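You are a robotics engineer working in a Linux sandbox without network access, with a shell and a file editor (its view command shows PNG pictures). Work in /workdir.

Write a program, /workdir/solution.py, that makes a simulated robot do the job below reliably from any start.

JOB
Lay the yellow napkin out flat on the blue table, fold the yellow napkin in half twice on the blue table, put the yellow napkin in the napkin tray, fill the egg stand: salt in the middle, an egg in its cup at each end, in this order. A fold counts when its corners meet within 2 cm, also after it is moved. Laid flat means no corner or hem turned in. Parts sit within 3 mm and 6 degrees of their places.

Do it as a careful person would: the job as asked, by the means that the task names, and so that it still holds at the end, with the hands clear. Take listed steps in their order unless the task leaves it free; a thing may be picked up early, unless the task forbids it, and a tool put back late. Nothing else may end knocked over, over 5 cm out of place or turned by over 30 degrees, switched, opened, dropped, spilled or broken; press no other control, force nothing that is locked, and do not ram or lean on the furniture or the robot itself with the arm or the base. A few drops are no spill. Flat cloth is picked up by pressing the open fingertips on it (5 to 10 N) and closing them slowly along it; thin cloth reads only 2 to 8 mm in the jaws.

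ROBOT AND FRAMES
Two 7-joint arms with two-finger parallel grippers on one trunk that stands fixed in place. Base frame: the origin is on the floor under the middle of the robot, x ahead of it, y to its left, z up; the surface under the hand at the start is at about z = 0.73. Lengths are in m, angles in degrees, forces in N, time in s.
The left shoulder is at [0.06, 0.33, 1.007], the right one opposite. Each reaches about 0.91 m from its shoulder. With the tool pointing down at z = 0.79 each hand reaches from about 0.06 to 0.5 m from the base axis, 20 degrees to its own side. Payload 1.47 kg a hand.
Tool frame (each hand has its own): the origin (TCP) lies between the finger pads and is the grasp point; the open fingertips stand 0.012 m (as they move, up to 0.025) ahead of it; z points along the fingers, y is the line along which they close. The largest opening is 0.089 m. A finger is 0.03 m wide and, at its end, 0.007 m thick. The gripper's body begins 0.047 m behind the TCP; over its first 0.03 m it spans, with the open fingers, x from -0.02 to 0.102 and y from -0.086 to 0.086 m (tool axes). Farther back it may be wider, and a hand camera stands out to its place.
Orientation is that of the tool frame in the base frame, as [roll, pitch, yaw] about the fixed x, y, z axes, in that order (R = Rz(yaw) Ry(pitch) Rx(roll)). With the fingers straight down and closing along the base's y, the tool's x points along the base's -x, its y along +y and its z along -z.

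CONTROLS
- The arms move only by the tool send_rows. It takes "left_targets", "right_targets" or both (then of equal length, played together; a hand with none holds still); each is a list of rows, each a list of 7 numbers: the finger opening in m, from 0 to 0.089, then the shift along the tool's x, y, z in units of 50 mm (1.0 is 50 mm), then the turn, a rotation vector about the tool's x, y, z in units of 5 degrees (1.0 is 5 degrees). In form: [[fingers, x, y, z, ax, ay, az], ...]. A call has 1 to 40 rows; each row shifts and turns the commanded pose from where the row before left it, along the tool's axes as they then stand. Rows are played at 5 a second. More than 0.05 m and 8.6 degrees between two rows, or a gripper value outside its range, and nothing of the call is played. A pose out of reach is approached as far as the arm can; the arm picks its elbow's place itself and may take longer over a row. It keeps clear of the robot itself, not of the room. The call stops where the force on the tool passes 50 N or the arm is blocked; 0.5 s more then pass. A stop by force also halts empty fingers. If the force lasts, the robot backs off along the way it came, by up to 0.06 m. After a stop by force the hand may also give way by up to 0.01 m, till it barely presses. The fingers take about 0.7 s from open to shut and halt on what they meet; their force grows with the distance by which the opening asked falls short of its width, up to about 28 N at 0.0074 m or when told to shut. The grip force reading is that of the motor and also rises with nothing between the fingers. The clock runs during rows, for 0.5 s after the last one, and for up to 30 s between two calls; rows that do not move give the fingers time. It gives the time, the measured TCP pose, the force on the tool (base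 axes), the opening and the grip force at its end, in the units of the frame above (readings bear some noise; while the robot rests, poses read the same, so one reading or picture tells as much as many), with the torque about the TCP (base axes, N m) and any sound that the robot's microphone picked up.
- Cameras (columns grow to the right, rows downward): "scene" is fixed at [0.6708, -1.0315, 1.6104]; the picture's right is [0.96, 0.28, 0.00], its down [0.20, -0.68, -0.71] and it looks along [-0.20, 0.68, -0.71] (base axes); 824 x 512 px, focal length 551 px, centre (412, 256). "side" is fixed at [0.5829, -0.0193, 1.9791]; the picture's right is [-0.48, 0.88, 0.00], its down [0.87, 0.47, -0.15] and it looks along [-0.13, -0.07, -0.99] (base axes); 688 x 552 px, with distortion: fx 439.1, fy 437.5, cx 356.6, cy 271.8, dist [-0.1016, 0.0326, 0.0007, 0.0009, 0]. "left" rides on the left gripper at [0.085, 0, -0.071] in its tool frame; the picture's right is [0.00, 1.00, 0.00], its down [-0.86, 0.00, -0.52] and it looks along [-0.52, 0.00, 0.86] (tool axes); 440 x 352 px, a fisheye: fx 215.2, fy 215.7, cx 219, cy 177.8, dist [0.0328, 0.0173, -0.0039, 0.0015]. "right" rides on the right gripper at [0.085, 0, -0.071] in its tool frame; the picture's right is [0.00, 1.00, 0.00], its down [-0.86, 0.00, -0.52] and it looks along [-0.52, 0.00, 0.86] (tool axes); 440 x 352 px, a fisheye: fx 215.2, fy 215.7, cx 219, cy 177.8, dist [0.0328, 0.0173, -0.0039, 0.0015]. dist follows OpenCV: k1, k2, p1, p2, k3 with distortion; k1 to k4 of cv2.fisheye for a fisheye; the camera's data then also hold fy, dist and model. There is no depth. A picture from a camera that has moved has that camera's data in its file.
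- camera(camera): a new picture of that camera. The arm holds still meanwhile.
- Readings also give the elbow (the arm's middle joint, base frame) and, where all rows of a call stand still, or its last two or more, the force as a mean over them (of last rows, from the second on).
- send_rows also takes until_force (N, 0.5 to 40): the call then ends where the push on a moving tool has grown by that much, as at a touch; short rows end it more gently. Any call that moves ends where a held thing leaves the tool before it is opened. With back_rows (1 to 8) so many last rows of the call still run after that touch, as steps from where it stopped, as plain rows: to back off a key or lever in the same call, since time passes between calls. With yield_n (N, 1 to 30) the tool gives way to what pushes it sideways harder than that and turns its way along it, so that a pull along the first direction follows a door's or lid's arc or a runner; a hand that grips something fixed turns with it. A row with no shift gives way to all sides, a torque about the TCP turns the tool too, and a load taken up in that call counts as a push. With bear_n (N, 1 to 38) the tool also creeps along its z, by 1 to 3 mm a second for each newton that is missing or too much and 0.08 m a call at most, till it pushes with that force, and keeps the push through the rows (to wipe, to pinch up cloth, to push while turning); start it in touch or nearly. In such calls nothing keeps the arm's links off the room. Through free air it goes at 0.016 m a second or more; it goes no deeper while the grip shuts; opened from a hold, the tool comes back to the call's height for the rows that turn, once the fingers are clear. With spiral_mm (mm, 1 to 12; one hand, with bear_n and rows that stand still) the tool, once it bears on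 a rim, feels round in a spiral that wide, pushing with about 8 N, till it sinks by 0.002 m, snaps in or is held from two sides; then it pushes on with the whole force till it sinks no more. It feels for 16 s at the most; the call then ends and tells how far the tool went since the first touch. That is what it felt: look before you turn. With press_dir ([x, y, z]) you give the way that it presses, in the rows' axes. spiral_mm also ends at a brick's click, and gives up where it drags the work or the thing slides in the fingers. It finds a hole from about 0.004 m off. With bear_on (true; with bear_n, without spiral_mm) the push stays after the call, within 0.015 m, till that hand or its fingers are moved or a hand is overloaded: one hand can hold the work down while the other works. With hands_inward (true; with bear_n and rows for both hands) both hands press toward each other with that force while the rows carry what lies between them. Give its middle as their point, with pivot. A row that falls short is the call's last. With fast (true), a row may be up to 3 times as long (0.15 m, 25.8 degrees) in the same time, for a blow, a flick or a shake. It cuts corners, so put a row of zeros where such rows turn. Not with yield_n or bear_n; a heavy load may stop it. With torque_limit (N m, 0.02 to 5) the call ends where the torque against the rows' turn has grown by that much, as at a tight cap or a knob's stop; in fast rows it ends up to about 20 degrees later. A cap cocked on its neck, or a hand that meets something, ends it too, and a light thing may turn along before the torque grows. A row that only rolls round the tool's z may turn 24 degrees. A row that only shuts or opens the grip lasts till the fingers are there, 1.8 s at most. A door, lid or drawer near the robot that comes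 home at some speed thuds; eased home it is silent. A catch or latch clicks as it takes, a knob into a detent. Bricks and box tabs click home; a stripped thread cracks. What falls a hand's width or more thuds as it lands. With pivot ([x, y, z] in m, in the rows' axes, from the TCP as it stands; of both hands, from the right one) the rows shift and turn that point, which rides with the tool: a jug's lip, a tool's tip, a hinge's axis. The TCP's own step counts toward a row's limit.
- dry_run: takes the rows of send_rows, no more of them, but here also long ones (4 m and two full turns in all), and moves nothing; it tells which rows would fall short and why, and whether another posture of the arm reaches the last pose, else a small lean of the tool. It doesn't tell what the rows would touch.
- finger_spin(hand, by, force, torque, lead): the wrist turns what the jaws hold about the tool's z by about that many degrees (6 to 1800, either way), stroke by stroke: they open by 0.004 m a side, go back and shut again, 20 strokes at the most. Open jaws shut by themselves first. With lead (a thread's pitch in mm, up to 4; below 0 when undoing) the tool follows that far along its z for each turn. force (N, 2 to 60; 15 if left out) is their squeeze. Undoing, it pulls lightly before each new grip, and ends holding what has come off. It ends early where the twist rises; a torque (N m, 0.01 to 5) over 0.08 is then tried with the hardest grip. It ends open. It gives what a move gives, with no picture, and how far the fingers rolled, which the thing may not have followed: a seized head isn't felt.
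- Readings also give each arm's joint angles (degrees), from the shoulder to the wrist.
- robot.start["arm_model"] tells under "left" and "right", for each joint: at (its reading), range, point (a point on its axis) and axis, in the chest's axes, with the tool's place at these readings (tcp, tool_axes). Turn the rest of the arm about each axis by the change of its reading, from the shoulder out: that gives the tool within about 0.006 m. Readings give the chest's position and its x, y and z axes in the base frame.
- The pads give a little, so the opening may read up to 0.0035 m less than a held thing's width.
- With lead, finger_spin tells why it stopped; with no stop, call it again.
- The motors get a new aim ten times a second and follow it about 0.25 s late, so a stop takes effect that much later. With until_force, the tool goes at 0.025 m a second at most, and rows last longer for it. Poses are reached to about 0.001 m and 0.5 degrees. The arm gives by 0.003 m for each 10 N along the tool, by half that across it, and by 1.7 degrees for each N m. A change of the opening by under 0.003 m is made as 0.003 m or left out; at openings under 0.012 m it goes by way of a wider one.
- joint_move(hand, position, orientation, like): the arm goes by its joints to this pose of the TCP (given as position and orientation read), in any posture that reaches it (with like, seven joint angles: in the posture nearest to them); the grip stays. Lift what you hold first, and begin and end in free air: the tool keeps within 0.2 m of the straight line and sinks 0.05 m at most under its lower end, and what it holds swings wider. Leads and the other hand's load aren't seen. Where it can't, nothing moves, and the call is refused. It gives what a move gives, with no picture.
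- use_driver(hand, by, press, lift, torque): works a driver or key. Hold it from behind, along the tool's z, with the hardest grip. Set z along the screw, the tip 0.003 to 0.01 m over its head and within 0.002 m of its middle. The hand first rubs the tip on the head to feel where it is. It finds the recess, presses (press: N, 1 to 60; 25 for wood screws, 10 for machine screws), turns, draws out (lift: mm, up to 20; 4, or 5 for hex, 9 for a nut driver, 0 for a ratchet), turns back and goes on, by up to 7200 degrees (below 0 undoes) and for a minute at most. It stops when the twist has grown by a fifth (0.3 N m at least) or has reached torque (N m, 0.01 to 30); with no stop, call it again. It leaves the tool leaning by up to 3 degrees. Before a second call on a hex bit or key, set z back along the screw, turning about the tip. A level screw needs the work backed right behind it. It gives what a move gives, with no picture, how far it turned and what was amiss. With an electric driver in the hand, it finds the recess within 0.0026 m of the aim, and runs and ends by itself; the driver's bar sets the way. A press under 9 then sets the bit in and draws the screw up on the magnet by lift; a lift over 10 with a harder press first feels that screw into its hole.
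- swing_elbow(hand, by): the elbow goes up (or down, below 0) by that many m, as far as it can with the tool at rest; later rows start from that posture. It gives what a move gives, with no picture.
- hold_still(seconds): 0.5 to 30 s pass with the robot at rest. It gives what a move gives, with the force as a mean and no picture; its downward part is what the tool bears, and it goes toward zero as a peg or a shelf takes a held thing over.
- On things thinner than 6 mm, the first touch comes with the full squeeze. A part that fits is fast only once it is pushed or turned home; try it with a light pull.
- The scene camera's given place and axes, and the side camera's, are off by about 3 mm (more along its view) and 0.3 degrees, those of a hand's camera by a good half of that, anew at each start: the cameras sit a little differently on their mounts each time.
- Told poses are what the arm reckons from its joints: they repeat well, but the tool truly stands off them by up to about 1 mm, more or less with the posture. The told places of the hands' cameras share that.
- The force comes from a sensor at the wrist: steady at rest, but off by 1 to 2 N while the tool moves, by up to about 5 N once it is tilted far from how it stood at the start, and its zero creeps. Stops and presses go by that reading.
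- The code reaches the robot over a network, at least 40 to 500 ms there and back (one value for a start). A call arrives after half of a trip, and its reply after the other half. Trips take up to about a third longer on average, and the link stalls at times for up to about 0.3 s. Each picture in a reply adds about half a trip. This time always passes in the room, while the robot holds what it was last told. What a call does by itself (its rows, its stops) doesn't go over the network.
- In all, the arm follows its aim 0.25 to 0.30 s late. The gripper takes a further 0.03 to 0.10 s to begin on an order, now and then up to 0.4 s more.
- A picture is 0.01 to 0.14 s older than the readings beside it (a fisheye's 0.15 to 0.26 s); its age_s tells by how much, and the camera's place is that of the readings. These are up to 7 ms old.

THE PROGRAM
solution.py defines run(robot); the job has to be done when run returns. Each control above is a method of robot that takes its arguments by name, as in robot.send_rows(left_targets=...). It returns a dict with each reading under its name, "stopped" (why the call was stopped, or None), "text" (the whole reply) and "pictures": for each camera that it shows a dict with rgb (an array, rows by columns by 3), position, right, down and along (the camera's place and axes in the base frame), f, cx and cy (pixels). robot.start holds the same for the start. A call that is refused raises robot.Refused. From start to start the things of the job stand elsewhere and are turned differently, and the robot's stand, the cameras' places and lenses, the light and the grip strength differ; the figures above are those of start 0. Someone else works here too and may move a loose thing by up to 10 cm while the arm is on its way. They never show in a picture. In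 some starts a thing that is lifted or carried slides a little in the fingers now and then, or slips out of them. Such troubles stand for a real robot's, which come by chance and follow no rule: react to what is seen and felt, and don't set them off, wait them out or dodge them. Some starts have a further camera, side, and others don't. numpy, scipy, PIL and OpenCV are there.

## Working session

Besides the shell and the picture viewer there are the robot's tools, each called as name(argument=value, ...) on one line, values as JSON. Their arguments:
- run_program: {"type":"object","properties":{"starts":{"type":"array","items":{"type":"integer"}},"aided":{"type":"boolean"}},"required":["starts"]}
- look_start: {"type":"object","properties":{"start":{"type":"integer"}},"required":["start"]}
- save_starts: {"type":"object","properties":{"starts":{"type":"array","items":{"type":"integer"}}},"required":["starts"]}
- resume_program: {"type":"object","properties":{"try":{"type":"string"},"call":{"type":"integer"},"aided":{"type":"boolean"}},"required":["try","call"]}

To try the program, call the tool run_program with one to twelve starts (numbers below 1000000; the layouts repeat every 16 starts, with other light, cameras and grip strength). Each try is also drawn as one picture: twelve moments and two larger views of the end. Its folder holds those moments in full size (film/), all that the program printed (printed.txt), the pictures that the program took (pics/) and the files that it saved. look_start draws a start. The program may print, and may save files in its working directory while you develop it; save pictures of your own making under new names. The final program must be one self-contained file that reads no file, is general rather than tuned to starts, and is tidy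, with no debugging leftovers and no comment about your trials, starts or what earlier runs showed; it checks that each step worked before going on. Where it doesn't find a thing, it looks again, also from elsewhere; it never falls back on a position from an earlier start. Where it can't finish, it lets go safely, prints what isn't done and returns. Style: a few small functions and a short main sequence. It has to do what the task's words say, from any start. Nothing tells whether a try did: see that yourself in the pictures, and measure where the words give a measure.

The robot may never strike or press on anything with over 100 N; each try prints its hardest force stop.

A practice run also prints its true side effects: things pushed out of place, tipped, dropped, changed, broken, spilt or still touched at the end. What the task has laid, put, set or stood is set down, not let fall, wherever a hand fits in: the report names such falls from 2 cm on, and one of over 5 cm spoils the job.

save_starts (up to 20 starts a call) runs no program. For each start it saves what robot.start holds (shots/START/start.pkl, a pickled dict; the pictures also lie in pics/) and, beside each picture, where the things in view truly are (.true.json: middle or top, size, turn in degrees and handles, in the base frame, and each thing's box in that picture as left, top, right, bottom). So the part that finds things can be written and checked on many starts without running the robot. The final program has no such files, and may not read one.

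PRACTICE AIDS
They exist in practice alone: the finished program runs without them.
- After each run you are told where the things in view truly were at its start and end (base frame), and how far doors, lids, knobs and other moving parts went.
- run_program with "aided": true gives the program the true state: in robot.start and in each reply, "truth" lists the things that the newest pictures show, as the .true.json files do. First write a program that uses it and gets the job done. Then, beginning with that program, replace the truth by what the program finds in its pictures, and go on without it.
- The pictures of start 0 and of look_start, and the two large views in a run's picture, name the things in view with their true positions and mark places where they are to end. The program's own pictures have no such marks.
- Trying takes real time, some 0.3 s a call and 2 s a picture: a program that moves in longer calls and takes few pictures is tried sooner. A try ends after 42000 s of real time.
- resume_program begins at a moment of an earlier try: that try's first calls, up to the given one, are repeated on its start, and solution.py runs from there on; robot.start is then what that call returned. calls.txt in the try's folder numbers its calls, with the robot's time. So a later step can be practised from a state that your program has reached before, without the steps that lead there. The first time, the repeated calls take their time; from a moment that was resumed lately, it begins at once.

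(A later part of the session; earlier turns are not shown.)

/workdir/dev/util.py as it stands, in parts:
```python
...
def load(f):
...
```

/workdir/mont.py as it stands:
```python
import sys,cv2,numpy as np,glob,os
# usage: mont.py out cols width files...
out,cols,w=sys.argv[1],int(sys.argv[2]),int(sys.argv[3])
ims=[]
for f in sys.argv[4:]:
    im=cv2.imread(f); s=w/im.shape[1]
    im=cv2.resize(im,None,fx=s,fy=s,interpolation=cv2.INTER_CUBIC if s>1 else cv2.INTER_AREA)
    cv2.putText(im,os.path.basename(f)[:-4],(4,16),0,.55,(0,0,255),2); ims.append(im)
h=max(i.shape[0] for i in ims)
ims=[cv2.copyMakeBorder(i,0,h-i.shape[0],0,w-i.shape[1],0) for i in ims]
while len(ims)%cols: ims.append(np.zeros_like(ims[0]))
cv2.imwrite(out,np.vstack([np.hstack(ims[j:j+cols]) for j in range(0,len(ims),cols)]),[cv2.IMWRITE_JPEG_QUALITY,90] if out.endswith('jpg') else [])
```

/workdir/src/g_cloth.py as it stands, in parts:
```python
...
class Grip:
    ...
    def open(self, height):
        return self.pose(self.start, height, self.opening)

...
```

```bash
cd /workdir; cat > dev/r59b.py <<'EOF'
import pickle,numpy as np
C=pickle.load(open('v/r59.pkl','rb')); F=lambda v:''.join('%4.0f'%x for x in v); U=lambda v:v/np.linalg.norm(v)
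rows=[]
for c in C:
    for k,R in enumerate(c['reh']):
        if len(R['T'])<5 or len(R['tips'])<5: continue
        T=np.array(R['T']); tips=np.array(R['tips']); low=T[:,c['low']]; held=T[:,c['held']]
        if np.linalg.norm(held[2]-tips[2],axis=1).max()>45: continue
        a=U((low[0,0]-low[0,1])[:2]); M=np.array([[a[1],-a[0]],a]).T
        drag=(low[:,:,:2]-low[0,:,:2])@M
        vis={s:(v-low[s,:,:2])@M for s,v in R['seen'].items() if v is not None}
        a2=U((low[4,0]-low[4,1])[:2]); M2=np.array([[a2[1],-a2[0]],a2]).T
        aim=(tips[4,:,:2]-low[4,:,:2])@M2
        rows.append(dict(name=R['name'],d=c['d'],var=c['var'],k=k,drag=drag,vis=vis,aim=aim,yaw0=np.degrees(np.arctan2(a[1],a[0]))-90-R['yaw'],off=(low[0,:,:2]-R['exp']).mean(0)@M,z=low[:,:,2]-731,w=np.linalg.norm(low[0,0]-low[0,1]),span=c['span']))
for r in sorted(rows,key=lambda r:r['name']):
    print(r['name'],r['d'],r['var'],r['k'],'yaw%5.1f off'%r['yaw0']+F(r['off']),'| dragL'+F(r['drag'][1:,0,0]),' R'+F(r['drag'][1:,1,0]),' y'+F(r['drag'][1:,:,1].mean(1)),'| vis3',F(r['vis'][3].ravel()) if 3 in r['vis'] else ' '*16,'| aim',F(r['aim'][:,0]),F([r['aim'][:,1].mean()]),'z',F(r['z'][0]))
for n in ('now','arc','low','far'):
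    S=[r for r in rows if r['name']==n]
    print(n,len(S),'drag',np.round(np.mean([r['drag'][1:,:,0] for r in S],0).T,1).tolist(),'sd',np.round(np.std([r['drag'][4,:,0]-r['drag'][2,:,0] for r in S],0),1),'aim',np.round(np.mean([r['aim'][:,0] for r in S],0),1),np.round(np.std([r['aim'][:,0] for r in S],0),1),'lat',np.round([f([r['aim'][:,1].mean() for r in S]) for f in (np.mean,np.std)],1))
    for s in (0,2,3):
        V=np.array([r['vis'][s].ravel() for r in S if s in r['vis']]); print('   vis',s,len(V),np.round(np.median(V,0),1),np.round(V.std(0),1))
pickle.dump(rows,open('v/r59b.pkl','wb'))
EOF
python3 dev/r59b.py
```

```text
arc 161 A 0 yaw -0.7 off  10  -6 | dragL   1   1   1   2  R  -4  -4  -4  -4  y  -1  -1  -1  -1 | vis3    1  -1  -1   3 | aim   19  18    1 z    7   0
arc 161 B 0 yaw  1.4 off  13  -5 | dragL   0   0   0   0  R   0   0   0   0  y   0   0   0   0 | vis3   -1  -2   1  -0 | aim   19  20   -3 z    0   0
arc 161 C 0 yaw -1.6 off  29  17 | dragL  -5  -5  -5  -5  R   4   4   4   4  y   0   0   0   1 | vis3   -1  -2   0   1 | aim   19  20   -2 z    0   0
arc 162 C 0 yaw  5.1 off   8 -29 | dragL   3   3   3   1  R  -5  -5  -5  -5  y  -1  -1  -1  -1 | vis3   -2  -2  -1   0 | aim   20  19   -2 z    3   0
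arc 162 A 1 yaw -1.3 off  10   2 | dragL   1   1   1   1  R  -2  -2  -2  -2  y  -0  -0  -0  -1 | vis3   -0  -3   0  -2 | aim   19  19   -4 z    0   0
arc 166 A 1 yaw -2.8 off  23   6 | dragL   2   2   2   2  R  -2  -2  -2  -3  y  -0  -0  -0  -1 | vis3    2  -1   1   3 | aim   22  22   -1 z    0   7
arc 166 B 0 yaw -0.3 off  21   6 | dragL   0   0   0   0  R   0   0   0   0  y   0   0   0   0 | vis3   -0  -2   4   0 | aim   19  23   -2 z    0   0
arc 166 B 0 yaw  0.9 off   3 -21 | dragL   7   7   7   6  R  -4  -4  -4  -4  y  -1  -1  -1  -0 | vis3    4   1   2  -0 | aim   24  22   -2 z    0   4
arc 167 C 1 yaw -1.9 off  27  17 | dragL  -1  -1  -1  -1  R   0   0   0   1  y   0   0  -0   0 | vis3    0  -2   1   4 | aim   19  19   -1 z    0  10
arc 169 A 0 yaw  0.7 off  29   9 | dragL  -2  -1  -1  -2  R   0   0   0   1  y   0   0   0   0 | vis3   -1  -5  -1  -3 | aim   19  17   -5 z   12  14
arc 170 A 1 yaw -3.4 off  26  28 | dragL  -4  -4  -4  -5  R   2   2   2   1  y   0   0   0  -0 | vis3   -0  -6   1  -1 | aim   20  21   -5 z    0   0
arc 172 B 1 yaw -1.4 off  22   4 | dragL   0   0   0   0  R   0   0   0   0  y   0   0   0   0 | vis3    1  -1   3  -0 | aim   20  22   -2 z    1   0
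arc 172 C 0 yaw -4.9 off  20  31 | dragL  -5  -5  -5  -6  R   5   5   5   3  y   0   1   0  -0 | vis3   -3  -9   3   0 | aim   18  25   -4 z    0   0
arc 172 B 0 yaw -3.1 off  23  12 | dragL  -1  -1  -1  -1  R   0   0   1   0  y   0   0  -0   0 | vis3    1   0   1   1 | aim   20  20   -1 z   11   0
arc 174 A 0 yaw  1.2 off  10  -8 | dragL   0   0   0  -1  R   0   0   0  -0  y   0   0   0  -0 | vis3   -1  -2  -0  -0 | aim   19  18   -2 z    7   0
arc 174 B 0 yaw  0.4 off  26 -13 | dragL   2   2   2   3  R  -5  -5  -5  -6  y   0   0   0   0 | vis3    4   8   1  -1 | aim   22  22    2 z    7   3
arc 175 B 0 yaw  4.9 off  15 -24 | dragL  -0  -0   0   0  R   0   0   0  -1  y  -0  -0   0  -0 | vis3   -0  -3   1  -0 | aim   20  23   -2 z    0   0
arc 175 C 1 yaw  4.3 off  15 -37 | dragL  10  10  11  11  R -15 -15 -19 -24  y  -2  -2  -4  -3 | vis3    1   0   1   1 | aim   21  26   -1 z    0   0
far 160 B 1 yaw -4.5 off  25  52 | dragL   0   0   0   0  R   0   0   0  -2  y   0   0   0  -0 | vis3                  | aim  -16   9  -51 z    3  16
far 161 A 1 yaw  0.2 off  26  -9 | dragL   3   3   3   2  R  -3  -3  -3  -5  y   0   0   0  -0 | vis3   -1  -1  -1   3 | aim   19  20   -0 z    7   2
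far 162 C 1 yaw  5.2 off  16 -30 | dragL   6   6   5   6  R  -3  -3  -6  -9  y  -0  -0  -0  -1 | vis3   -1  -1  -1   0 | aim   18  21   -1 z    3   0
far 162 A 0 yaw -0.9 off  22  -0 | dragL   2   2   2   2  R  -2  -2  -3  -5  y   0   0  -0   0 | vis3   -1  -2   1  -2 | aim   19  22   -4 z    0   0
far 162 C 1 yaw  0.0 off  16  -8 | dragL   4   4   5   5  R  -1  -1  -5 -16  y  -0  -0  -0  -2 | vis3   -1  -2  -2   0 | aim   19  29   -0 z    1   0
far 163 C 0 yaw  2.6 off  35 -20 | dragL   7   7   7   6  R  -7  -7 -11 -22  y  -0  -0  -2  -4 | vis3    1  -1  -1   3 | aim   21  28    3 z    3   3
far 163 A 0 yaw -0.3 off  26  -4 | dragL   5   5   5   5  R  -5  -5  -8 -20  y   0   0  -2  -4 | vis3    1  -1  -0   3 | aim   21  31    3 z    2   3
far 165 C 0 yaw  1.6 off   6 -11 | dragL   4   4   4   4  R  -4  -4  -5  -9  y   0   0   0  -1 | vis3   -1  -1  -4   6 | aim   19  20    3 z    7   8
far 166 B 1 yaw  0.0 off  26   6 | dragL   0   0   0   0  R   0   0   0   0  y   0   0   0   0 | vis3   -1  -3   3   0 | aim   20  22   -2 z    0   0
far 166 A 0 yaw  0.3 off  22  -0 | dragL   0   0   0   0  R   0   0   0   0  y   0   0   0   0 | vis3   -0  -1   3   1 | aim   20  22   -2 z    0   0
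far 169 B 0 yaw  3.5 off  16   2 | dragL  -8  -8  -8 -10  R   6   6   6   6  y   1   1   1   1 | vis3   -1  -4   0  -3 | aim   21  19   -5 z    4  12
far 172 B 0 yaw -1.6 off  20   4 | dragL   0   0   0   0  R   0   0   0   0  y   0   0   0   0 | vis3    1  -1   3  -1 | aim   21  22   -3 z    1   0
far 172 C 1 yaw -5.7 off  23  32 | dragL  -1  -1  -1  -3  R   4   4   4   4  y   0   0   0   0 | vis3   -4 -10   2   0 | aim   18  22   -6 z    0   0
far 174 A 1 yaw  3.8 off  17 -23 | dragL   0   0   0   0  R   0   0   0  -1  y   0   0   0   0 | vis3   -1  -3   0   1 | aim   19  21   -3 z    7   0
far 175 B 0 yaw  3.5 off  15 -13 | dragL   0   0   0  -2  R   0   0   0   0  y   0   0   0   0 | vis3   -1  -2   1   1 | aim   20  20   -2 z    0   0
far 175 B 1 yaw  4.5 off  18 -22 | dragL   0   0   0   0  R  -0  -0   0   0  y  -0  -0   0   0 | vis3   -1  -2   2  -1 | aim   19  22   -2 z    0   0
low 161 A 0 yaw  1.7 off  18  -8 | dragL   0   0   0   0  R   0   0   0  -2  y   0   0   0   0 | vis3    0  -0   1   1 | aim   20  22   -1 z    0   0
low 161 B 1 yaw  1.9 off  19  -7 | dragL   0   0   0   0  R   0   0   0  -1  y   0   0   0   0 | vis3   -1  -2   0   0 | aim   19  21   -2 z    0   0
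low 162 A 0 yaw -0.2 off   3  -1 | dragL   1   1  -2  -2  R  -1  -1 -11 -13  y  -0  -0   0   0 | vis3   -2  -5  -0  -3 | aim   18  21   -5 z    0   0
low 163 C 1 yaw  2.6 off  32 -19 | dragL   1   1   1  -0  R  -1  -1  -4 -15  y   0   0  -0  -4 | vis3    0  -1  -1   4 | aim   21  29    4 z    2   3
low 163 A 1 yaw  0.0 off  18  -5 | dragL   0   0   0   1  R   0   0  -2 -15  y   0   0   0  -2 | vis3    0  -2  -1   4 | aim   20  30    3 z    2   3
low 165 C 1 yaw  1.0 off -13 -12 | dragL   1   1   1   1  R  -1  -1  -3 -10  y   0   0   0  -0 | vis3   -0  -0  -4   6 | aim   20  22    3 z    8   7
low 169 B 1 yaw  4.5 off  -2  -2 | dragL   0   0  -1  -3  R   0   0   0   0  y   0   0   0   0 | vis3   -1  -3  -0  -3 | aim   20  19   -5 z    4  12
low 169 A 1 yaw  2.1 off  27   4 | dragL   0   0  -1  -6  R   0   0   0   0  y   0   0   1   1 | vis3   -3  -6  -2  -3 | aim   22  17   -6 z   11  14
low 172 B 1 yaw -3.1 off  22  15 | dragL   0   0   0   0  R   0   0   0   0  y   0   0   0   0 | vis3   -0  -1   1   1 | aim   19  21   -2 z   11   0
low 174 A 0 yaw  2.0 off   5 -23 | dragL   1   1   2   3  R  -2  -3  -9 -17  y   0  -0  -2  -3 | vis3    2   8   1  -2 | aim   20  28    4 z   10   0
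low 174 B 1 yaw  0.0 off  20 -10 | dragL   0   0   0   1  R  -1  -1  -3 -11  y   0   0   0  -1 | vis3    2   9   1  -1 | aim   21  28    3 z    8   3
low 175 B 1 yaw  2.4 off  15  -5 | dragL   0   0   0  -2  R   0  -1  -1  -1  y   0   0   0   0 | vis3   -1  -2   2   0 | aim   21  22   -3 z    0   0
now 160 B 0 yaw -3.4 off  24  49 | dragL   0   0   0   0  R   0   0   0  -5  y   0   0   0  -2 | vis3                  | aim  -12  10  -47 z    3  16
now 161 A 1 yaw  2.8 off  22 -12 | dragL   0   0   0   0  R   0   0   0  -1  y   0   0   0   0 | vis3    0   0  -0   1 | aim   21  20   -1 z    0   0
now 161 A 1 yaw -1.0 off   9  -4 | dragL   3   3   3   3  R  -3  -3  -3  -9  y  -0  -0  -0  -1 | vis3   -0  -1  -1   3 | aim   20  25    0 z    7   1
now 161 A 0 yaw -0.5 off  16  -5 | dragL   1   1   1   1  R   0   0   0  -2  y   0   0   0  -0 | vis3   -1  -1  -0   4 | aim   19  21    0 z    7   2
now 161 C 1 yaw -0.7 off  24  14 | dragL  -1  -1  -1  -3  R   1   1   1   1  y   0   0   0   1 | vis3   -2  -2   0   1 | aim   20  20   -3 z    0   0
now 162 A 1 yaw -1.6 off   6   6 | dragL   0   0   0   0  R   0   0   0  -1  y   0   0   0  -0 | vis3   -1  -2  -0  -2 | aim   18  20   -4 z    0   0
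now 162 C 0 yaw  0.9 off -13 -13 | dragL   1   1   1   2  R   0   0  -5 -16  y  -0  -0   0  -1 | vis3   -0  -1  -1   1 | aim   19  29    1 z    1   0
now 165 B 0 yaw  2.6 off -12   3 | dragL  -1  -1  -1  -7  R   1   1   1   1  y   0   0   0   0 | vis3   -1  -1  -3   4 | aim   25  16   -1 z    3   9
now 166 A 0 yaw -2.1 off  13   1 | dragL   2   2   2   4  R  -3  -3  -7 -14  y  -1  -1  -1  -2 | vis3    2   0   1   3 | aim   21  27    1 z    0   6
now 166 A 1 yaw -0.9 off  17   7 | dragL   0   0   0   0  R   0   0   0   0  y   0   0   0   0 | vis3   -0  -3   3  -0 | aim   19  22   -3 z    0   0
now 166 B 1 yaw  1.2 off  -2 -21 | dragL   4   4   4   4  R  -2  -2  -3  -6  y   0   0  -0  -0 | vis3    3   1   1  -0 | aim   23  24   -0 z    0   2
now 167 C 0 yaw -1.2 off  24  16 | dragL   0   0  -4 -19  R   0   0   1  -0  y   0   0   2   5 | vis3   -0  -1  -1   4 | aim   34  21   -4 z    0  10
now 170 A 0 yaw -3.4 off  22  28 | dragL  -3  -3  -5 -10  R   1   1   1   2  y  -0  -0  -0   0 | vis3    0  -8   1  -2 | aim   24  20   -7 z    0   0
now 174 A 1 yaw  2.2 off   3 -24 | dragL   4   4   5   6  R  -5  -5 -11 -18  y  -1  -1  -2  -5 | vis3    4   7   1  -2 | aim   22  27    4 z    6   0
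now 174 A 1 yaw  1.7 off  16 -10 | dragL   0   0   0  -1  R   0   0   0   0  y   0   0   0   0 | vis3   -1  -3   0  -0 | aim   19  20   -3 z    7   0
now 174 A 0 yaw  2.8 off  14 -21 | dragL   0   0   0   0  R   0   0   0  -2  y   0   0   0  -0 | vis3   -1  -4  -0  -0 | aim   19  21   -2 z    7   0
now 175 C 0 yaw  4.3 off   7 -38 | dragL  10  10  13  16  R -12 -12 -27 -49  y  -1  -1  -2  -4 | vis3   -0  -1   2   1 | aim   18  42    3 z    0   0
now 17 drag [[1.2, 1.2, 1.0, -0.3], [-1.3, -1.3, -3.1, -7.0]] sd [5.2 9.3] aim [19.3 22.7] [8.6 6.4] lat [-3.8 11. ]
   vis 0 16 [-0.6 -1.1 -0.9  1.2] [2.3 2.1 2.7 1.8]
   vis 2 16 [-0.1 -1.2  0.1  0.7] [1.5 2.5 1.9 1.9]
   vis 3 16 [-0.3 -1.1  0.   0.7] [1.5 2.9 1.5 2.1]
arc 18 drag [[0.4, 0.5, 0.5, 0.3], [-1.5, -1.5, -1.6, -2.2]] sd [0.8 2.2] aim [19.9 20.9] [1.5 2.2] lat [-2.1  1.8]
   vis 0 18 [-0.7 -1.7 -0.1  0.5] [2.6 2.8 2.4 1.5]
   vis 2 18 [-0.2 -1.5  0.8  0.1] [1.8 2.9 1.5 1.5]
   vis 3 18 [-0.2 -1.8  0.8  0.1] [1.7 3.4 1.3 1.7]
low 12 drag [[0.3, 0.3, -0.0, -0.6], [-0.5, -0.7, -2.8, -7.1]] sd [2.1 6.2] aim [20.1 23.3] [1.  4.2] lat [-0.7  3.6]
   vis 0 12 [-0.6 -1.  -1.8  0.8] [2.6 3.6 3.  2.1]
   vis 2 12 [-0.6 -1.3 -0.5  0.7] [1.7 4.  2.2 2.5]
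   vis 3 12 [-0.2 -1.6 -0.1  0.3] [1.3 4.2 1.6 2.9]
far 16 drag [[1.4, 1.4, 1.4, 0.9], [-1.0, -1.0, -2.0, -5.0]] sd [0.9 5.6] aim [17.3 21.8] [8.8 4.7] lat [-4.5 12.3]
   vis 0 15 [-1.5 -1.7 -2.1  0.5] [2.5 1.7 4.1 2.3]
   vis 2 15 [-0.1 -1.9 -0.4  0.6] [1.2 1.8 2.4 2. ]
   vis 3 15 [-0.7 -1.6  0.1  0.4] [1.  2.2 1.9 2.2]
```

```bash
cd /workdir; ls -ld --time-style=full-iso exp/e59.py runs/059_start*/log.txt runs/059_start160/film.png | awk '{print $7,$9}' | cut -c1-8,19-; grep -h "STOP\|FAILED" runs/059_start160/log.txt | cut -c1-200 | grep -v "changed by as much" | head -12; sed -n '1,400p' src/e_place.py
```

```text
05:01:43 exp/e59.py
00:00:00 runs/059_start160/film.png
06:25:02 runs/059_start160/log.txt
06:26:51 runs/059_start161/log.txt
06:12:07 runs/059_start162/log.txt
06:18:02 runs/059_start163/log.txt
06:16:24 runs/059_start165/log.txt
06:14:02 runs/059_start166/log.txt
06:15:14 runs/059_start167/log.txt
06:11:48 runs/059_start169/log.txt
06:18:37 runs/059_start170/log.txt
06:15:41 runs/059_start172/log.txt
06:22:00 runs/059_start174/log.txt
06:13:39 runs/059_start175/log.txt
 197.5 STOP stopped in row 3 (right hand): the held thing left the tool
 231.4 STOP stopped in row 3 (right hand): the force on the tool passed its limit at 50 N (the readings are from after the stop)
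 265.3 STOP stopped in row 9 (right hand): the held thing left the tool
 318.6 STOP stopped in row 3 (right hand): the held thing left the tool
 337.2 STOP stopped in row 3 (right hand): the held thing left the tool
 354.5 STOP stopped in row 3 (right hand): the held thing left the tool
 421.0 STOP stopped in row 3 (right hand): the force on the tool passed its limit at 50 N (the readings are from after the stop)
 485.9 STOP stopped in row 3 (right hand): the force on the tool passed its limit at 53 N (the readings are from after the stop)
 486.9 STOP stopped in row 2 (right hand): the force on the tool passed its limit at 50 N (the readings are from after the stop)
 547.5 STOP stopped in row 3 (right hand): the force on the tool passed its limit at 50 N (the readings are from after the stop)
 632.6 STOP stopped in row 3 (right hand): the force on the tool passed its limit at 50 N (the readings are from after the stop)
 662.6 STOP stopped in row 20 (right hand): the force on the tool passed its limit at 56 N (the readings are from after the stop)


# ---------------------------------------------------------------- the table and what stands on it

SMALL = ['stand', 'holder', 'egg', 'egg', 'cup', 'cup', 'salt']
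CLEAR = 0.865                                             # TCP height that passes over everything


def eye(xy, height, yaw):
    """The pose from which a hand's camera sees a place clear of its own fingers."""
    return at(xy + heading(yaw) * (0.085 - 0.27 * height), TABLE + height - 0.071), down(yaw), OPEN


class Table:
    """The table's front and left edges, and the rigid things on it."""

    def __init__(self, arms):
        arms.settle({h: (np.array([0.33, 0.27 * SIDE[h], 1.08]), down(0), OPEN) for h in HANDS})
        self.front, self.left = table_edges(arms.picture('left'))
        self.things = []
        self.survey(arms, {'left': SMALL, 'right': ['tray']})

    def spot(self, from_front, from_left):
        return np.array([self.front + from_front, self.left - from_left])

    def all(self, kind):
        return [t for t in self.things if t.kind == kind]

    def one(self, kind):
        return self.all(kind)[0]

    def on_top(self, xy):
        return (xy[..., 0] > self.front - 0.005) & (xy[..., 0] < self.front + 0.55) & (np.abs(self.left - 0.51 - xy[..., 1]) < 0.5)

    def survey(self, arms, wanted):
        """Finds the kinds wanted of each hand's camera, from further places if need be."""
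        middles = {'left': self.spot(0.18, 0.23), 'right': self.spot(0.23, 0.76)}
        for shift, yaw in (((0, 0), 0), ((0.02, 0), 90), ((-0.04, 0.08), 45), ((0.04, 0.14), 135)):
            arms.travel({h: eye(middles[h] + np.multiply(shift, (1, -SIDE[h])), 0.4, yaw * SIDE[h]) for h in wanted})
            for hand, kinds in wanted.items():
                view = Overhead(arms.picture(hand), middles[hand], 0.34)
                self.things = [t for t in self.things if t.kind not in kinds]
                self.things += find(view, kinds, self.on_top(view.xy), self.things)
            wanted = {h: kinds for h, kinds in wanted.items() if any(len(self.all(k)) < kinds.count(k) for k in kinds)}
            if not wanted:
                return
        raise Failed('not everything was found on the table')

    def room(self, xy, skip=None):
        """Free table around these places."""
        return np.min([t.gap(xy) for t in self.things if t is not skip], 0)

    def leeway(self, points, skip=()):
        """How near these points in space come to the things, or to the cabinet at the table's left end."""
        beside = lambda t: np.abs(t.gap(points[:, :2]) + 0.003) - 0.003 if t.kind == 'tray' else t.gap(points[:, :2])
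        gaps = [np.maximum(beside(t), points[:, 2] - t.top()) for t in self.things if t not in skip]
        return np.min([*gaps, np.maximum(self.left - points[:, 1], points[:, 2] - 0.9)])

    def floor(self, xy, margin, skip=()):
        """The height of what lies under these places, or within the margin of them."""
        return np.max([np.where(t.gap(xy) < margin, t.top(), TABLE) for t in self.things if t not in skip], 0)


class Patch:
    """A square of table for the napkin, with its own axes: away from the robot, and to the left."""

    def __init__(self, centre, yaw):
        self.centre, self.yaw = np.asarray(centre), yaw
        self.away, self.left = heading(yaw), heading(yaw + 90)
        self.corners = box(centre, (CLOTH, CLOTH), yaw)

    def point(self, away, left):
        return self.centre + away * self.away + left * self.left


def choose_patch(table):
    """The best place for the open napkin between the things that have to stay."""
    centres = table.spot(0, 0) + np.mgrid[0.175:0.28:0.01, -0.58:-0.36:0.005].reshape(2, -1).T
    fixed = np.concatenate([resample(box(t.xy, BLOCKS[t.kind], t.yaw), 40) for t in table.things if t.kind in BLOCKS])
    loose = np.array([t.xy for t in table.things if t.kind not in BLOCKS])
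    choices = []
    for yaw in range(-16, 17, 4):
        outside = lambda points: np.abs((points - centres[:, None]) @ np.c_[heading(yaw), heading(yaw + 90)]).max(-1) - CLOTH / 2
        depth = box((0, 0), (CLOTH, CLOTH), yaw)[:, 0].max()
        room, edge = outside(fixed).min(1), centres[:, 0] - depth - table.front
        merit = (np.minimum(room, 0.02) + 0.2 * np.minimum(room, 0.05) + np.minimum(edge, 0.02) - 0.0002 * abs(yaw)
                 - 0.002 * (outside(loose) < 0.06).sum(1) - 0.15 * np.maximum(0, centres[:, 0] + depth - 0.68))
        choices.append((merit.max(), Patch(centres[merit.argmax()], yaw)))
    return best(choices)[1]


# ---------------------------------------------------------------- moving cups, eggs and salt

DEPTH = {'cup': 0.009, 'egg': 0.018, 'salt': 0.017}       # of a thing's waist ahead of the TCP
SQUEEZE = 0.006
RIMS = {'salt': (TABLE + 0.02, 0.0165), 'cup': (TABLE + 0.02, 0.019), 'egg': (TABLE + 0.0575, 0.025)}     # of what takes each
PROBES = np.array([(0, 0, 0), (1.6, 0, 0), (-1.6, 0, 0), (0, 1.4, 0), (0, -1.4, 0), (3.2, 0, 0), (-3.2, 0, 0)]) / 1000


def rise(arms):
    return {'left': (at(arms.position('left'), max(CLEAR, arms.position('left')[2])),)}


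def look_down(arms, xy, yaw=180, height=CLEAR):
    """A picture from the left camera, right above this place."""
    p = at(xy + 0.085 * heading(yaw), height)
    arms.travel(rise(arms), {'left': (p, reaching('left', p, yaw), 0.02)}, {})
    return arms.picture('left')


def find_rim(arms, table, kind, index, yaw=180):
    """The middle of the hole or cup in the stand that is to take this kind; looks for the stand anew if it is not there."""
    for attempt in range(3):
        stand = table.one('stand')
        hole = holes(stand)[index]
        merit, centre = fit_circle(look_down(arms, hole, yaw), hole, *RIMS[kind])
        log('rim', kind, index, merit, (centre - hole) * 1000)
        if merit > 0.68:
            stand.xy += centre - hole
            return centre
        table.survey(arms, {'left': SMALL})
    raise Failed(f'the place for the {kind} in the egg stand is not to be seen')


def calibrate(arms, table):
    """Finds how the left camera sits on its mount: its error turns with the hand, the stand does not."""
    first, second = (find_rim(arms, table, 'salt', 0, yaw) for yaw in (90, 270))
    if np.linalg.norm(second - first) < 0.014:
        arms.lens_offset['left'] += down(90).T @ at(second - first, 0) / 2
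    log('lens', arms.lens_offset['left'] * 1000)


def locate(arms, table, thing):
    """Fits a thing closely from right above it, following it if it has moved; False if it is not seen."""
    others, loose = [t for t in table.things if t is not thing], [t for t in table.things if t.kind in RADIUS]
    for attempt in range(4):
        aim, pic = thing.xy, look_down(arms, thing.xy)
        view = Overhead(pic, aim, 0.2, thing.waist()[2])
        guesses = [thing] + find(view, [thing.kind], table.on_top(view.xy) & (np.linalg.norm(view.xy - aim, axis=-1) < 0.15), others)
        merit, found = best(fit_from_above(pic, guess, table.floor(guess.xy, 0, loose)) for guess in guesses)
        note_things(arms, view, [found], merit)
        vars(thing).update(vars(found))
        if np.linalg.norm(thing.xy - aim) < 0.009:
            return merit > 0.5
    return False


def still_there(arms, thing):
    view = Overhead(arms.picture('left'), thing.xy, 0.09, thing.waist()[2])
    contrast, seen = refine(view, likeness(view, thing.kind), thing)
    log('still', contrast, (seen.xy - thing.xy) * 1000)
    return contrast > 0.15 and np.linalg.norm(seen.xy - thing.xy) < 0.008


def grasp_pose(thing, yaw, lean=0):
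    """The left hand's pose for a thing, leaning over its top by so much if it lies."""
    axes = reaching('left', thing.waist() + UP * 0.02, yaw) @ turn((0, 1, 0), -lean)
    return thing.waist() + axes @ (0.006 * (lean > 0 and thing.kind == 'egg'), 0, -DEPTH[thing.kind]), axes


def grasp_yaw(table, thing, skip=None):
    """The yaw at which the left hand has the most room at a thing."""
    beneath = [t for t in table.things if t is skip or t.gap(thing.xy) < 0]

    def merit(yaw):
        p, axes = grasp_pose(thing, yaw)
        return min(0.02, table.leeway(hand_points(p, axes, 2 * RADIUS[thing.kind] + 0.022), beneath)) - 0.05 * abs(axes[2, 1]) - 2e-5 * abs(yaw - 135)
    return max([yaw for yaw in thing.yaw % 180 + np.array([0, 180]) if yaw < 325] if thing.lying else range(30, 271, 15), key=merit)


class Hold:
    """A thing in the left hand, and the hand's pose in that thing's own axes."""

    def __init__(self, arms, thing):
        hand = arms.axes('left')
        offset = hand.T @ (arms.position('left') - thing.waist()) * (1, 0, 1)
        self.arms, self.thing, self.axes = arms, thing, thing.axes().T @ hand
        self.offset, self.body = self.axes @ offset, (thing.body() - thing.waist()) @ hand - offset

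    def pose(self, goal):
        return goal.waist() + goal.axes() @ self.offset, goal.axes() @ self.axes

    def firm(self):
        return abs(self.arms.width('left') - 2 * RADIUS[self.thing.kind]) < SQUEEZE - 0.0017


def release(arms, thing):
    """Lets a thing slide out of the fingers before they open wide and rise."""
    arms.move({'left': (None, None, arms.width('left') + 0.003), 'rows': 2}, {'rows': 4},
              {'left': (None, None, 2 * RADIUS[thing.kind] + 0.015)}, {'rows': 2},
              {'left': (arms.position('left') + UP * 0.03,), 'step': 0.015}, rise(arms))


def hover(arms, thing, p, axes):
    arms.move({'left': (at(p, CLEAR), axes)},
              {'left': (at(p, max(0.82, thing.top() + 0.035)), None, 2 * RADIUS[thing.kind] + 0.022)}, {'rows': 2})


def grasp(arms, thing, p, axes):
    """Comes down round a thing and takes it; None if the fingers meet something on the way or do not hold it."""
    arms.move({'left': (p, axes)}, {'rows': 1}, step=0.005, until_force=6)
    if arms.position('left')[2] < p[2] + (0.02 if thing.lying else 0.005):
        arms.move({'left': (None, None, 2 * RADIUS[thing.kind] - SQUEEZE)})
        hold = Hold(arms, thing)
        log('picked', thing.kind, arms.width('left'), arms.state['left_grasp_force'], arms.position('left') - p)
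        if hold.firm():
            return hold
    release(arms, thing)


def pick(arms, table, thing, lean=0):
    """Looks closely and takes a thing; None if that fails."""
    for attempt in range(3):
        if not locate(arms, table, thing):
            return None
        yaw = (thing.yaw + 180) % 360 if lean and thing.lying else grasp_yaw(table, thing)
        pose = grasp_pose(thing, yaw, lean * thing.lying)
        hover(arms, thing, *pose)
        if still_there(arms, thing):
            thing.yaw = thing.yaw if thing.lying else yaw
            return grasp(arms, thing, *pose)


def carry(arms, table, hold, goal):
    """Takes what is held to just above the goal, no higher than the things on the way demand."""
    start, end = (pack('left', *pose, arms.grip['left']) for pose in ((arms.position('left'), arms.axes('left')), hold.pose(goal)))
    poses = [unpack(v) for v in np.linspace(start, end, 6 + int(np.linalg.norm((end - start)[:3]) / 0.02))]
    bodies = [np.r_[p + hold.body @ axes.T, hand_points(p, axes, opening)] for p, axes, opening in poses]
    lifts = [(table.floor(body[:, :2], 0.012, [hold.thing]) + 0.017 - body[:, 2]).max() for body in bodies]
    lifts = ndimage.maximum_filter1d(np.maximum(lifts, 0.008), 3)
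    arms.move(*({'left': (p + UP * lift, axes)} for (p, axes, _), lift in zip(poses, lifts)), step=0.025)


def lower(arms, hold, goal, shift):
    """Lowers what is held till it touches; gives how high above the goal that was."""
    p, axes = hold.pose(goal)
    p = p + axes @ shift
    arms.move({'left': (at(p, arms.position('left')[2] + 0.003 * shift.any()), axes)}, {'rows': 1})
    arms.move({'left': (p - UP * 0.012,)}, step=0.0025, until_force=3)
    log('lower', goal.kind, shift * 1000, (arms.position('left') - p) * 1000, arms.width('left'))
    return arms.position('left')[2] - p[2]


def put(arms, table, hold, goal):
    """Sets down what is held. If it does not go into its hole, after some feeling about, it is set aside instead."""
    snug = goal.foot > TABLE and goal.kind != 'egg'
    slack, high = 0.005 if snug else 0.018, np.inf
    carry(arms, table, hold, goal)
    for shift in PROBES if snug else PROBES[:1]:
        if hold.firm() and high > slack:
            high = lower(arms, hold, goal, shift)
    held = hold.firm()
    if held and goal.foot > TABLE and not -0.006 < high < slack:
        put(arms, table, hold, spare_place(table, hold.thing))
        return False
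    if held:
        vars(hold.thing).update(vars(goal))
    release(arms, goal)
    return held


def free_spot(table, merit):
    """The place on the table that the left hand reaches with the most merit."""
    grid = np.mgrid[table.front + 0.04:0.68:0.01, table.left - 0.55:table.left - 0.06:0.01].reshape(2, -1).T
    return grid[np.argmax(merit(grid) + in_reach('left', np.c_[grid, np.full(len(grid), 0.78)], down(0)))]


def spare_place(table, thing, patch=None):
    """Somewhere to leave a thing as it is: a standing egg in its holder, the rest on free table outside the patch."""
    if thing.kind == 'egg' and not thing.lying:
        hole = max(holes(table.one('holder')), key=lambda xy: min(t.gap(xy) for t in table.all('egg') if t is not thing))
        place = Thing('egg', hole, foot=SEATS['holder', 'egg'])
    else:
        def merit(xy):
            room = np.minimum(table.room(xy, thing), gap(patch.corners, xy) - 0.03 if patch else 1)
            return np.minimum(room, 0.06) - 0.01 * np.linalg.norm(xy - thing.xy, axis=1)
        place = Thing(thing.kind, free_spot(table, merit), thing.yaw, lying=thing.lying)
    if not place.lying:
        place.yaw = grasp_yaw(table, place, thing)
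    return place


def clear_patch(arms, table, patch):
    """Sets aside what stands in the napkin's way."""
    for attempt in range(10):
        thing = next((t for t in table.things if t.kind in RADIUS and t.foot == TABLE and gap(patch.corners, t.xy) < 0.06), None)
        if thing is None:
            return
        hold = pick(arms, table, thing)
        if hold:
            put(arms, table, hold, spare_place(table, thing, patch))
        table.survey(arms, {'left': SMALL})
    raise Failed('the table is not clear for the napkin')


def bench(table, thing):
    """A place with room for the hand to lean both ways over a thing that lies with its top away from the robot."""
    def merit(xy):
        room = np.min([table.room(xy + (x, y), thing) for x in np.linspace(-0.1, 0.1, 5) for y in (-0.04, 0, 0.04)], 0)
        reached = in_reach('left', np.c_[xy + (0.01, 0), np.full(len(xy), 0.77)], down(180) @ turn((0, 1, 0), -30))
        room = np.minimum(room, xy[:, 0] - table.front - 0.04)
        return np.minimum(room, 0.04) - 0.02 * np.linalg.norm(xy - thing.xy, axis=1) + reached * (xy[:, 1] < table.left - 0.11)
    return free_spot(table, merit)


def take_upright(arms, table, thing):
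    """Takes a thing so that it can be set upright. One that lies is laid on free table and taken with a leaning hand."""
    hold = pick(arms, table, thing)
    if hold and thing.lying:
        hold = put(arms, table, hold, Thing(thing.kind, bench(table, thing), lying=True)) and pick(arms, table, thing, lean=30)
        if hold and thing.kind != 'egg':
            hold = put(arms, table, hold, Thing(thing.kind, thing.xy)) and pick(arms, table, thing)
    return hold


def sits(arms, kind, rim):
    """Whether a thing of this kind shows at this place in the stand, and whether it sits squarely there."""
    pic, z = look_down(arms, rim), SEATS['stand', kind] + WIDEST[kind]
    view = Overhead(pic, rim, 0.04, z)
    merit, centre = fit_circle(pic, rim, z, RADIUS[kind])
    there = view.sample(likeness(view, kind), rim + 0.7 * RADIUS[kind] * CIRCLE).mean() > 0.35
    log('sits', kind, there, merit, (centre - rim) * 1000, seated(arms))
    return there, there and merit > 0.8 and np.linalg.norm(centre - rim) < 0.003


def lift_out(arms, table, egg):
    """Takes a leaning egg from its cup, with the fingertips above the rim, and leaves it on free table."""
    p, axes = grasp_pose(egg, egg.yaw)
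    hover(arms, egg, p, axes)
    hold = grasp(arms, egg, p + UP * 0.0075, axes)
    if not hold:
        raise Failed('an egg leans in its cup')
    put(arms, table, hold, Thing('egg', bench(table, egg), egg.yaw))


def seat(arms, table, kind, index):
    """Brings a thing of this kind to its place in the stand and looks at whether it sits there."""
    rim, stand = find_rim(arms, table, kind, index), table.one('stand')
    choose = max if index == 2 else min
    thing = choose(table.all(kind), key=lambda t: np.linalg.norm(t.xy - holes(stand)[1]))
    hold = take_upright(arms, table, thing)
    if not hold:
        return False
    put(arms, table, hold, Thing(kind, rim, stand.yaw % 180 - 90 * thing.lying, SEATS['stand', kind]))
    there, square = sits(arms, kind, rim)
    if there:
        vars(thing).update(vars(Thing(kind, rim, stand.yaw % 180 + 90, SEATS['stand', kind])))
    if there and not square and kind == 'egg':
        lift_out(arms, table, thing)
    return square


def fill_stand(arms, table):
    arms.travel({'right': aside('right', (0, table.left - 0.4))})
    table.survey(arms, {'left': SMALL})
    for kind, index in (('salt', 0), ('cup', 1), ('cup', 2), ('egg', 1), ('egg', 2)):
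        for attempt in range(5):
            done = seat(arms, table, kind, index)
            log('SEAT', kind, index, done, seated(arms))
            if done:
                break
            table.survey(arms, {'left': ['stand'] + [kind] * SMALL.count(kind)})
        else:
            raise Failed(f'the {kind} is not in its place in the egg stand')
```

```bash
cd /workdir; grep -v "changed by as much\|joints\|TRUTH stage\| at \[" runs/059_start160/log.txt | awk '$1>170 && $1<270 || $1>410 && $1<425 || $1>478 && $1<490 || $1>655 && $1<665' | cut -c1-230; grep -h "PATCH" runs/058_start144/log.txt; grep -c . runs/059_start160/log.txt;  grep -h "STOP" runs/05[48]_start*/log.txt runs/059_start16[1-9]/log.txt runs/059_start17*/log.txt | grep -v "changed by as much" | cut -c8-120 | sed 's/row [0-9]*/row N/' | sort | uniq -c
```

```text
 171.2 tips [[0.6028, -0.0379, 0.734], [0.6046, -0.3434, 0.7359]] [0.002, 0.002]
 171.2 forces [-0.2, 0.0, 0.0] [-0.4, -0.9, -0.1] [-0.01, -0.03, -0.03] [0.13, -0.06, -0.03] [-0.0012, -0.0024, -0.001] [0.0005, 0.0012, 0.0009]
 172.5 opened [-0.0, 0.0003, 0.0] [-0.0, -0.0003, 0.0003] [-0.5, -0.4, -0.4] [-0.4, -0.3, -0.4]
 179.0 view 6 0.885 [0.337, 0.265, 0.328, 0.322] [11.0, 24.0, 4.0, 4.0] own=[[0.632, -0.019, 0.743], [0.341, -0.123, 0.753], [0.427, -0.412, 0.756], [0.636, -0.325, 0.746]] top=0.756 open=0.84
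 179.0 quad [[0.3245, -0.1135], [0.4256, -0.435], [0.6754, -0.3476], [0.6338, -0.0226]]
 181.2 WOUND right [95.0, -18.0, -74.0, 102.0, -17.0, 84.0, 114.0] [10.0, 0.0, 0.0, 110.0, 0.0, 70.0, 100.0] [0.0003, -0.0011, -0.0002]
 183.8 UNWOUND right [11.0, -3.0, -1.0, 102.0, -0.0, 81.0, 100.0]
 183.8 view 7 0.883 [0.335, 0.262, 0.329, 0.323] [9.0, 16.0, 3.0, 5.0] own=[[0.632, -0.019, 0.743], [0.341, -0.123, 0.753], [0.427, -0.412, 0.756], [0.636, -0.325, 0.746]] top=0.756 open=0.84
 183.8 quad [[0.3223, -0.1128], [0.4243, -0.4317], [0.6731, -0.3497], [0.633, -0.0227]]
 183.8 BAR 3.439 whole  106 0.293 [0.22, 0.0] facing -0.918 {1: 8, 2: 23}
 197.5 STOP stopped in row 3 (right hand): the held thing left the tool
 197.5 pinch [('l', [0.353, -0.128], 229, [0.0, 0.0]), ('r', [0.634, -0.046], -156, [0.0, 0.0])] [0.0055, 0.0067] [0.002, 0.0]
 203.9 view 8 0.885 [0.334, 0.262, 0.333, 0.327] [17.0, 21.0, 2.0, 3.0] own=[[0.632, -0.025, 0.743], [0.344, -0.123, 0.75], [0.428, -0.412, 0.754], [0.634, -0.323, 0.746]] top=0.754 open=0.85
 203.9 quad [[0.3216, -0.1131], [0.4261, -0.4301], [0.6749, -0.3495], [0.6353, -0.0192]]
 206.9 view 9 0.885 [0.334, 0.26, 0.333, 0.328] [15.0, 13.0, 2.0, 3.0] own=[[0.632, -0.025, 0.743], [0.344, -0.123, 0.75], [0.428, -0.412, 0.754], [0.634, -0.323, 0.746]] top=0.754 open=0.85
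 206.9 quad [[0.3198, -0.1124], [0.4253, -0.4289], [0.6729, -0.3505], [0.6347, -0.0194]]
 206.9 BAR 3.253   16 0.271 [0.0, 1.0] facing 0.516 {1: 8, 2: 23}
 220.1 pinch [('l', [0.359, -0.129], 89, [0.0, 0.0]), ('r', [0.433, -0.39], -169, [0.0, 0.0])] [0.002, 0.0067] [0.002, 0.0067]
 225.5 stretched 0.265 [0.002, 0.0067]
 230.2 tips [[0.6077, -0.0565, 0.7365], [0.6091, -0.3282, 0.7419]] [0.002, 0.0067]
 230.2 forces [-0.4, -0.4, 0.3] [-2.4, -0.2, 7.0] [0.05, -0.06, 0.01] [0.09, 0.17, -0.13] [0.0017, 0.001, 0.0015] [0.003, -0.0057, 0.0069]
 231.4 STOP stopped in row 3 (right hand): the force on the tool passed its limit at 50 N (the readings are from after the stop)
 231.4 opened [-0.0059, 0.0002, 0.0014] [-0.0051, -0.0033, 0.0017] [0.1, -0.8, -0.1] [-1.1, -2.0, 3.5]
 237.3 view 10 0.818 [0.352, 0.269, 0.29, 0.3] [12.0, 34.0, 9.0, 3.0] own=[[0.358, -0.03, 0.732], [0.631, -0.052, 0.764], [0.624, -0.32, 0.772], [0.4, -0.337, 0.745]] top=0.772 open=0.82
 237.3 quad [[0.3467, -0.0265], [0.3791, -0.3766], [0.64, -0.3122], [0.6468, -0.0225]]
 237.3 BAR 3.333   4 0.269 [0.83, 0.0] facing 0.994 {1: 8, 2: 23}
 251.7 pinch [('l', [0.383, -0.042], 85, [0.0, 0.0]), ('r', [0.401, -0.31], -85, [0.0, 0.0])] [0.0061, 0.0084] [0.002, 0.002]
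 256.6 stretched 0.272 [0.002, 0.002]
 261.3 SHORT {'left': [-0.0, -0.001, 0.0], 'right': [0.01, -0.0, 0.021]} []
 261.3 tips [[0.605, -0.055, 0.7353], [0.6161, -0.3262, 0.7561]] [0.002, 0.002]
 261.3 forces [-0.6, -3.0, 0.1] [-0.6, 1.8, 31.0] [0.02, -0.12, 0.01] [-0.25, 0.11, -0.02] [-0.0002, -0.0008, 0.0003] [0.0102, -0.0003, 0.0211]
 262.7 opened [0.0008, 0.0007, 0.0] [-0.0055, 0.0007, -0.0135] [-0.4, -0.5, 0.0] [3.1, 1.6, 9.0]
 265.3 STOP stopped in row 9 (right hand): the held thing left the tool
 268.6 WOUND right [113.0, 39.0, -120.0, 110.0, 33.0, 91.0, 77.0] [16.0, 0.0, 0.0, 110.0, 0.0, 70.0, 106.0] [-0.0001, 0.0005, -0.0005]
 419.8 SHORT {'left': [-0.001, 0.001, 0.0], 'right': [0.008, 0.0, 0.022]} []
 419.8 tips [[0.6027, -0.0467, 0.7353], [0.6124, -0.3321, 0.7567]] [0.0023, 0.0012]
 419.8 forces [-0.5, -1.0, 0.7] [-6.8, 0.9, 31.8] [0.06, -0.08, -0.02] [-0.04, 0.23, -0.02] [-0.0012, 0.001, 0.0003] [0.0079, 0.0002, 0.0217]
 421.0 STOP stopped in row 3 (right hand): the force on the tool passed its limit at 50 N (the readings are from after the stop)
 421.0 opened [-0.0066, 0.0006, 0.0005] [0.0048, 0.0, 0.0232] [-0.2, -0.2, -0.1] [0.2, 0.0, 2.8]
 424.3 TRUTH away apart 466 own=[[0.319, -0.008, 0.735], [0.622, -0.033, 0.754], [0.653, -0.333, 0.753], [0.334, -0.331, 0.744]] top=0.757 open=0.91
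 479.9 stretched 0.304 [0.002, 0.002]
 484.7 SHORT {'left': [-0.0, 0.002, 0.001], 'right': [0.003, -0.004, 0.022]} []
 484.7 tips [[0.6037, -0.0363, 0.7359], [0.6078, -0.3459, 0.757]] [0.002, 0.002]
 484.7 forces [0.0, -2.8, 0.1] [-10.6, -2.9, 38.7] [0.02, -0.06, 0.0] [0.4, 0.2, 0.05] [-0.0004, 0.0016, 0.0009] [0.0035, -0.0042, 0.022]
 485.9 STOP stopped in row 3 (right hand): the force on the tool passed its limit at 53 N (the readings are from after the stop)
 485.9 opened [-0.0068, 0.0016, 0.0017] [-0.0036, -0.0039, 0.0191] [-0.2, -0.4, -0.6] [-1.8, -1.2, 6.2]
 486.9 STOP stopped in row 2 (right hand): the force on the tool passed its limit at 50 N (the readings are from after the stop)
 657.8 stretched 0.298 [0.0017, 0.002]
 662.6 STOP stopped in row 20 (right hand): the force on the tool passed its limit at 56 N (the readings are from after the stop)
 662.6 tips [[0.6022, -0.0413, 0.7381], [0.59, -0.3381, 0.7448]] [0.0017, 0.002]
 662.6 forces [-0.2, -0.9, -0.5] [-5.7, -0.3, 4.0] [0.13, -0.03, 0.01] [0.06, -0.03, -0.01] [-0.0018, -0.0005, 0.0031] [-0.0136, 0.0013, 0.0098]
 664.7 opened [-0.0009, 0.0004, 0.0002] [-0.0006, -0.0003, 0.0005] [-0.5, -0.6, 0.6] [-5.5, -1.5, 3.4]
  13.8 PATCH [0.457, -0.188] 0 front 0.272 tray [0.4303, -0.5389] 5.998
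290
      5 STOP stopped in row N (left hand): the arm was blocked
      4 STOP stopped in row N (left hand): the arm was blocked (forearm on something outside)
     12 STOP stopped in row N (left hand): the held thing left the tool
      1 STOP stopped in row N (right hand): the force on the tool passed its limit at 50 N (the readings are from after 
     10 STOP stopped in row N (right hand): the held thing left the tool
```

```bash
cd /workdir; d=runs/059_start160; python3 mont.py v/m.jpg 4 380 $d/nap_03.png $d/nap_04.png $d/nap_05.png $d/nap_06.png $d/nap_08.png $d/nap_10.png $d/nap_11.png $d/nap_12.png; grep -v "changed by as much\|joints\|TRUTH stage\| at \[\|seen\|quad" $d/log.txt | awk '$1<172' | cut -c1-200 | tail -32
```

```text
   8.2 rim salt 0 0.824 [1.8305, -2.8605]
  12.4 rim salt 0 0.828 [0.6276, 4.7311]
  12.4 lens [-2.3656, -0.3138, 0.0]
  19.5 still 0.729 [0.2189, 0.0651]
  24.1 picked cup 0.051 16.400 [-0.0001, -0.0004, -0.0002]
  32.2 lower cup [0.0, 0.0, 0.0] [1.0301, 0.1808, 0.0006] 0.051
  47.7 still 0.600 [0.6181, -1.0468]
  52.8 picked salt 0.030 16.500 [-0.0, 0.0003, -0.0003]
  62.0 lower salt [0.0, 0.0, 0.0] [-0.0153, 0.5981, 0.1004] 0.030
  73.2 view 3 0.192 [0.152, 0.111, 0.207, 0.126] [16.0, 15.0, 21.0, 7.0] own=[[0.557, -0.243, 0.731], [0.499, -0.328, 0.733], [0.45, -0.306, 0.731], [0.51, -0.154, 0.731]] top=0.807 open=0.19
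  80.2 lens right [-2.5, 1.0, 0.0] 0.998
  80.2 BAR 1.114   17 0.170 [0.0, 0.0] facing 0.006 {1: 8, 2: 23}
  94.5 pinch [('l', [0.471, -0.142], 91, [0.0, 0.0]), ('r', [0.519, -0.305], -241, [0.0, 0.0])] [0.0029, 0.0067] [0.0029, 0.0032]
 101.1 stretched 0.257 [0.0029, 0.0032]
 105.9 tips [[0.5909, -0.0602, 0.7336], [0.5933, -0.3173, 0.7373]] [0.0029, 0.0032]
 105.9 forces [-0.3, -1.0, 0.4] [-1.6, 0.7, 4.2] [-0.04, -0.02, 0.04] [0.07, -0.01, 0.04] [-0.0018, 0.001, -0.0014] [0.0005, 0.0012, 0.0023]
 108.0 opened [-0.0003, 0.0003, -0.0011] [-0.0005, -0.0006, -0.001] [-0.3, -0.7, -0.1] [-0.4, -0.4, -0.1]
 113.5 view 4 0.386 [0.305, 0.209, 0.087, 0.32] [52.0, 14.0, 1.0, 3.0] own=[[0.417, -0.247, 0.731], [0.629, -0.326, 0.753], [0.5, -0.234, 0.749], [0.617, -0.078, 0.735]] top=0.766 open=0.36
 113.5 BAR 1.734   66 0.209 [0.65, 0.17] facing 0.985 {1: 8, 2: 23}
 127.3 pinch [('l', [0.447, -0.232], 147, [0.0, 0.0]), ('r', [0.638, -0.317], -215, [0.0, 0.0])] [0.002, 0.0029] [0.002, 0.0023]
 133.4 stretched 0.226 [0.002, 0.0023]
 138.2 tips [[0.6074, -0.0722, 0.7354], [0.6062, -0.2989, 0.737]] [0.002, 0.0023]
 138.2 forces [-0.2, 0.0, -0.1] [-0.4, -0.3, 0.5] [-0.01, -0.04, 0.01] [0.0, -0.02, 0.02] [0.0011, 0.0013, 0.0004] [-0.0002, 0.0005, 0.002]
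 139.6 opened [-0.0002, -0.0001, 0.0001] [0.0003, -0.0002, -0.0002] [-0.1, -0.3, -0.1] [-0.5, -0.7, -0.2]
 145.2 view 5 0.818 [0.291, 0.327, 0.248, 0.34] [30.0, 4.0, 7.0, 3.0] own=[[0.636, -0.047, 0.738], [0.644, -0.289, 0.74], [0.324, -0.309, 0.732], [0.327, -0.085, 0.749]] top=0.759 open=0.79
 145.2 BAR 3.130   -83 0.296 [0.88, 0.0] facing 0.879 {1: 8, 2: 23}
 160.2 pinch [('l', [0.628, -0.074], 5, [-0.09, 0.0]), ('r', [0.334, -0.109], -133, [0.0, 0.0])] [0.002, 0.002] [0.002, 0.002]
 166.4 stretched 0.309 [0.002, 0.002]
 171.2 tips [[0.6028, -0.0379, 0.734], [0.6046, -0.3434, 0.7359]] [0.002, 0.002]
 171.2 forces [-0.2, 0.0, 0.0] [-0.4, -0.9, -0.1] [-0.01, -0.03, -0.03] [0.13, -0.06, -0.03] [-0.0012, -0.0024, -0.001] [0.0005, 0.0012, 0.0009]
```

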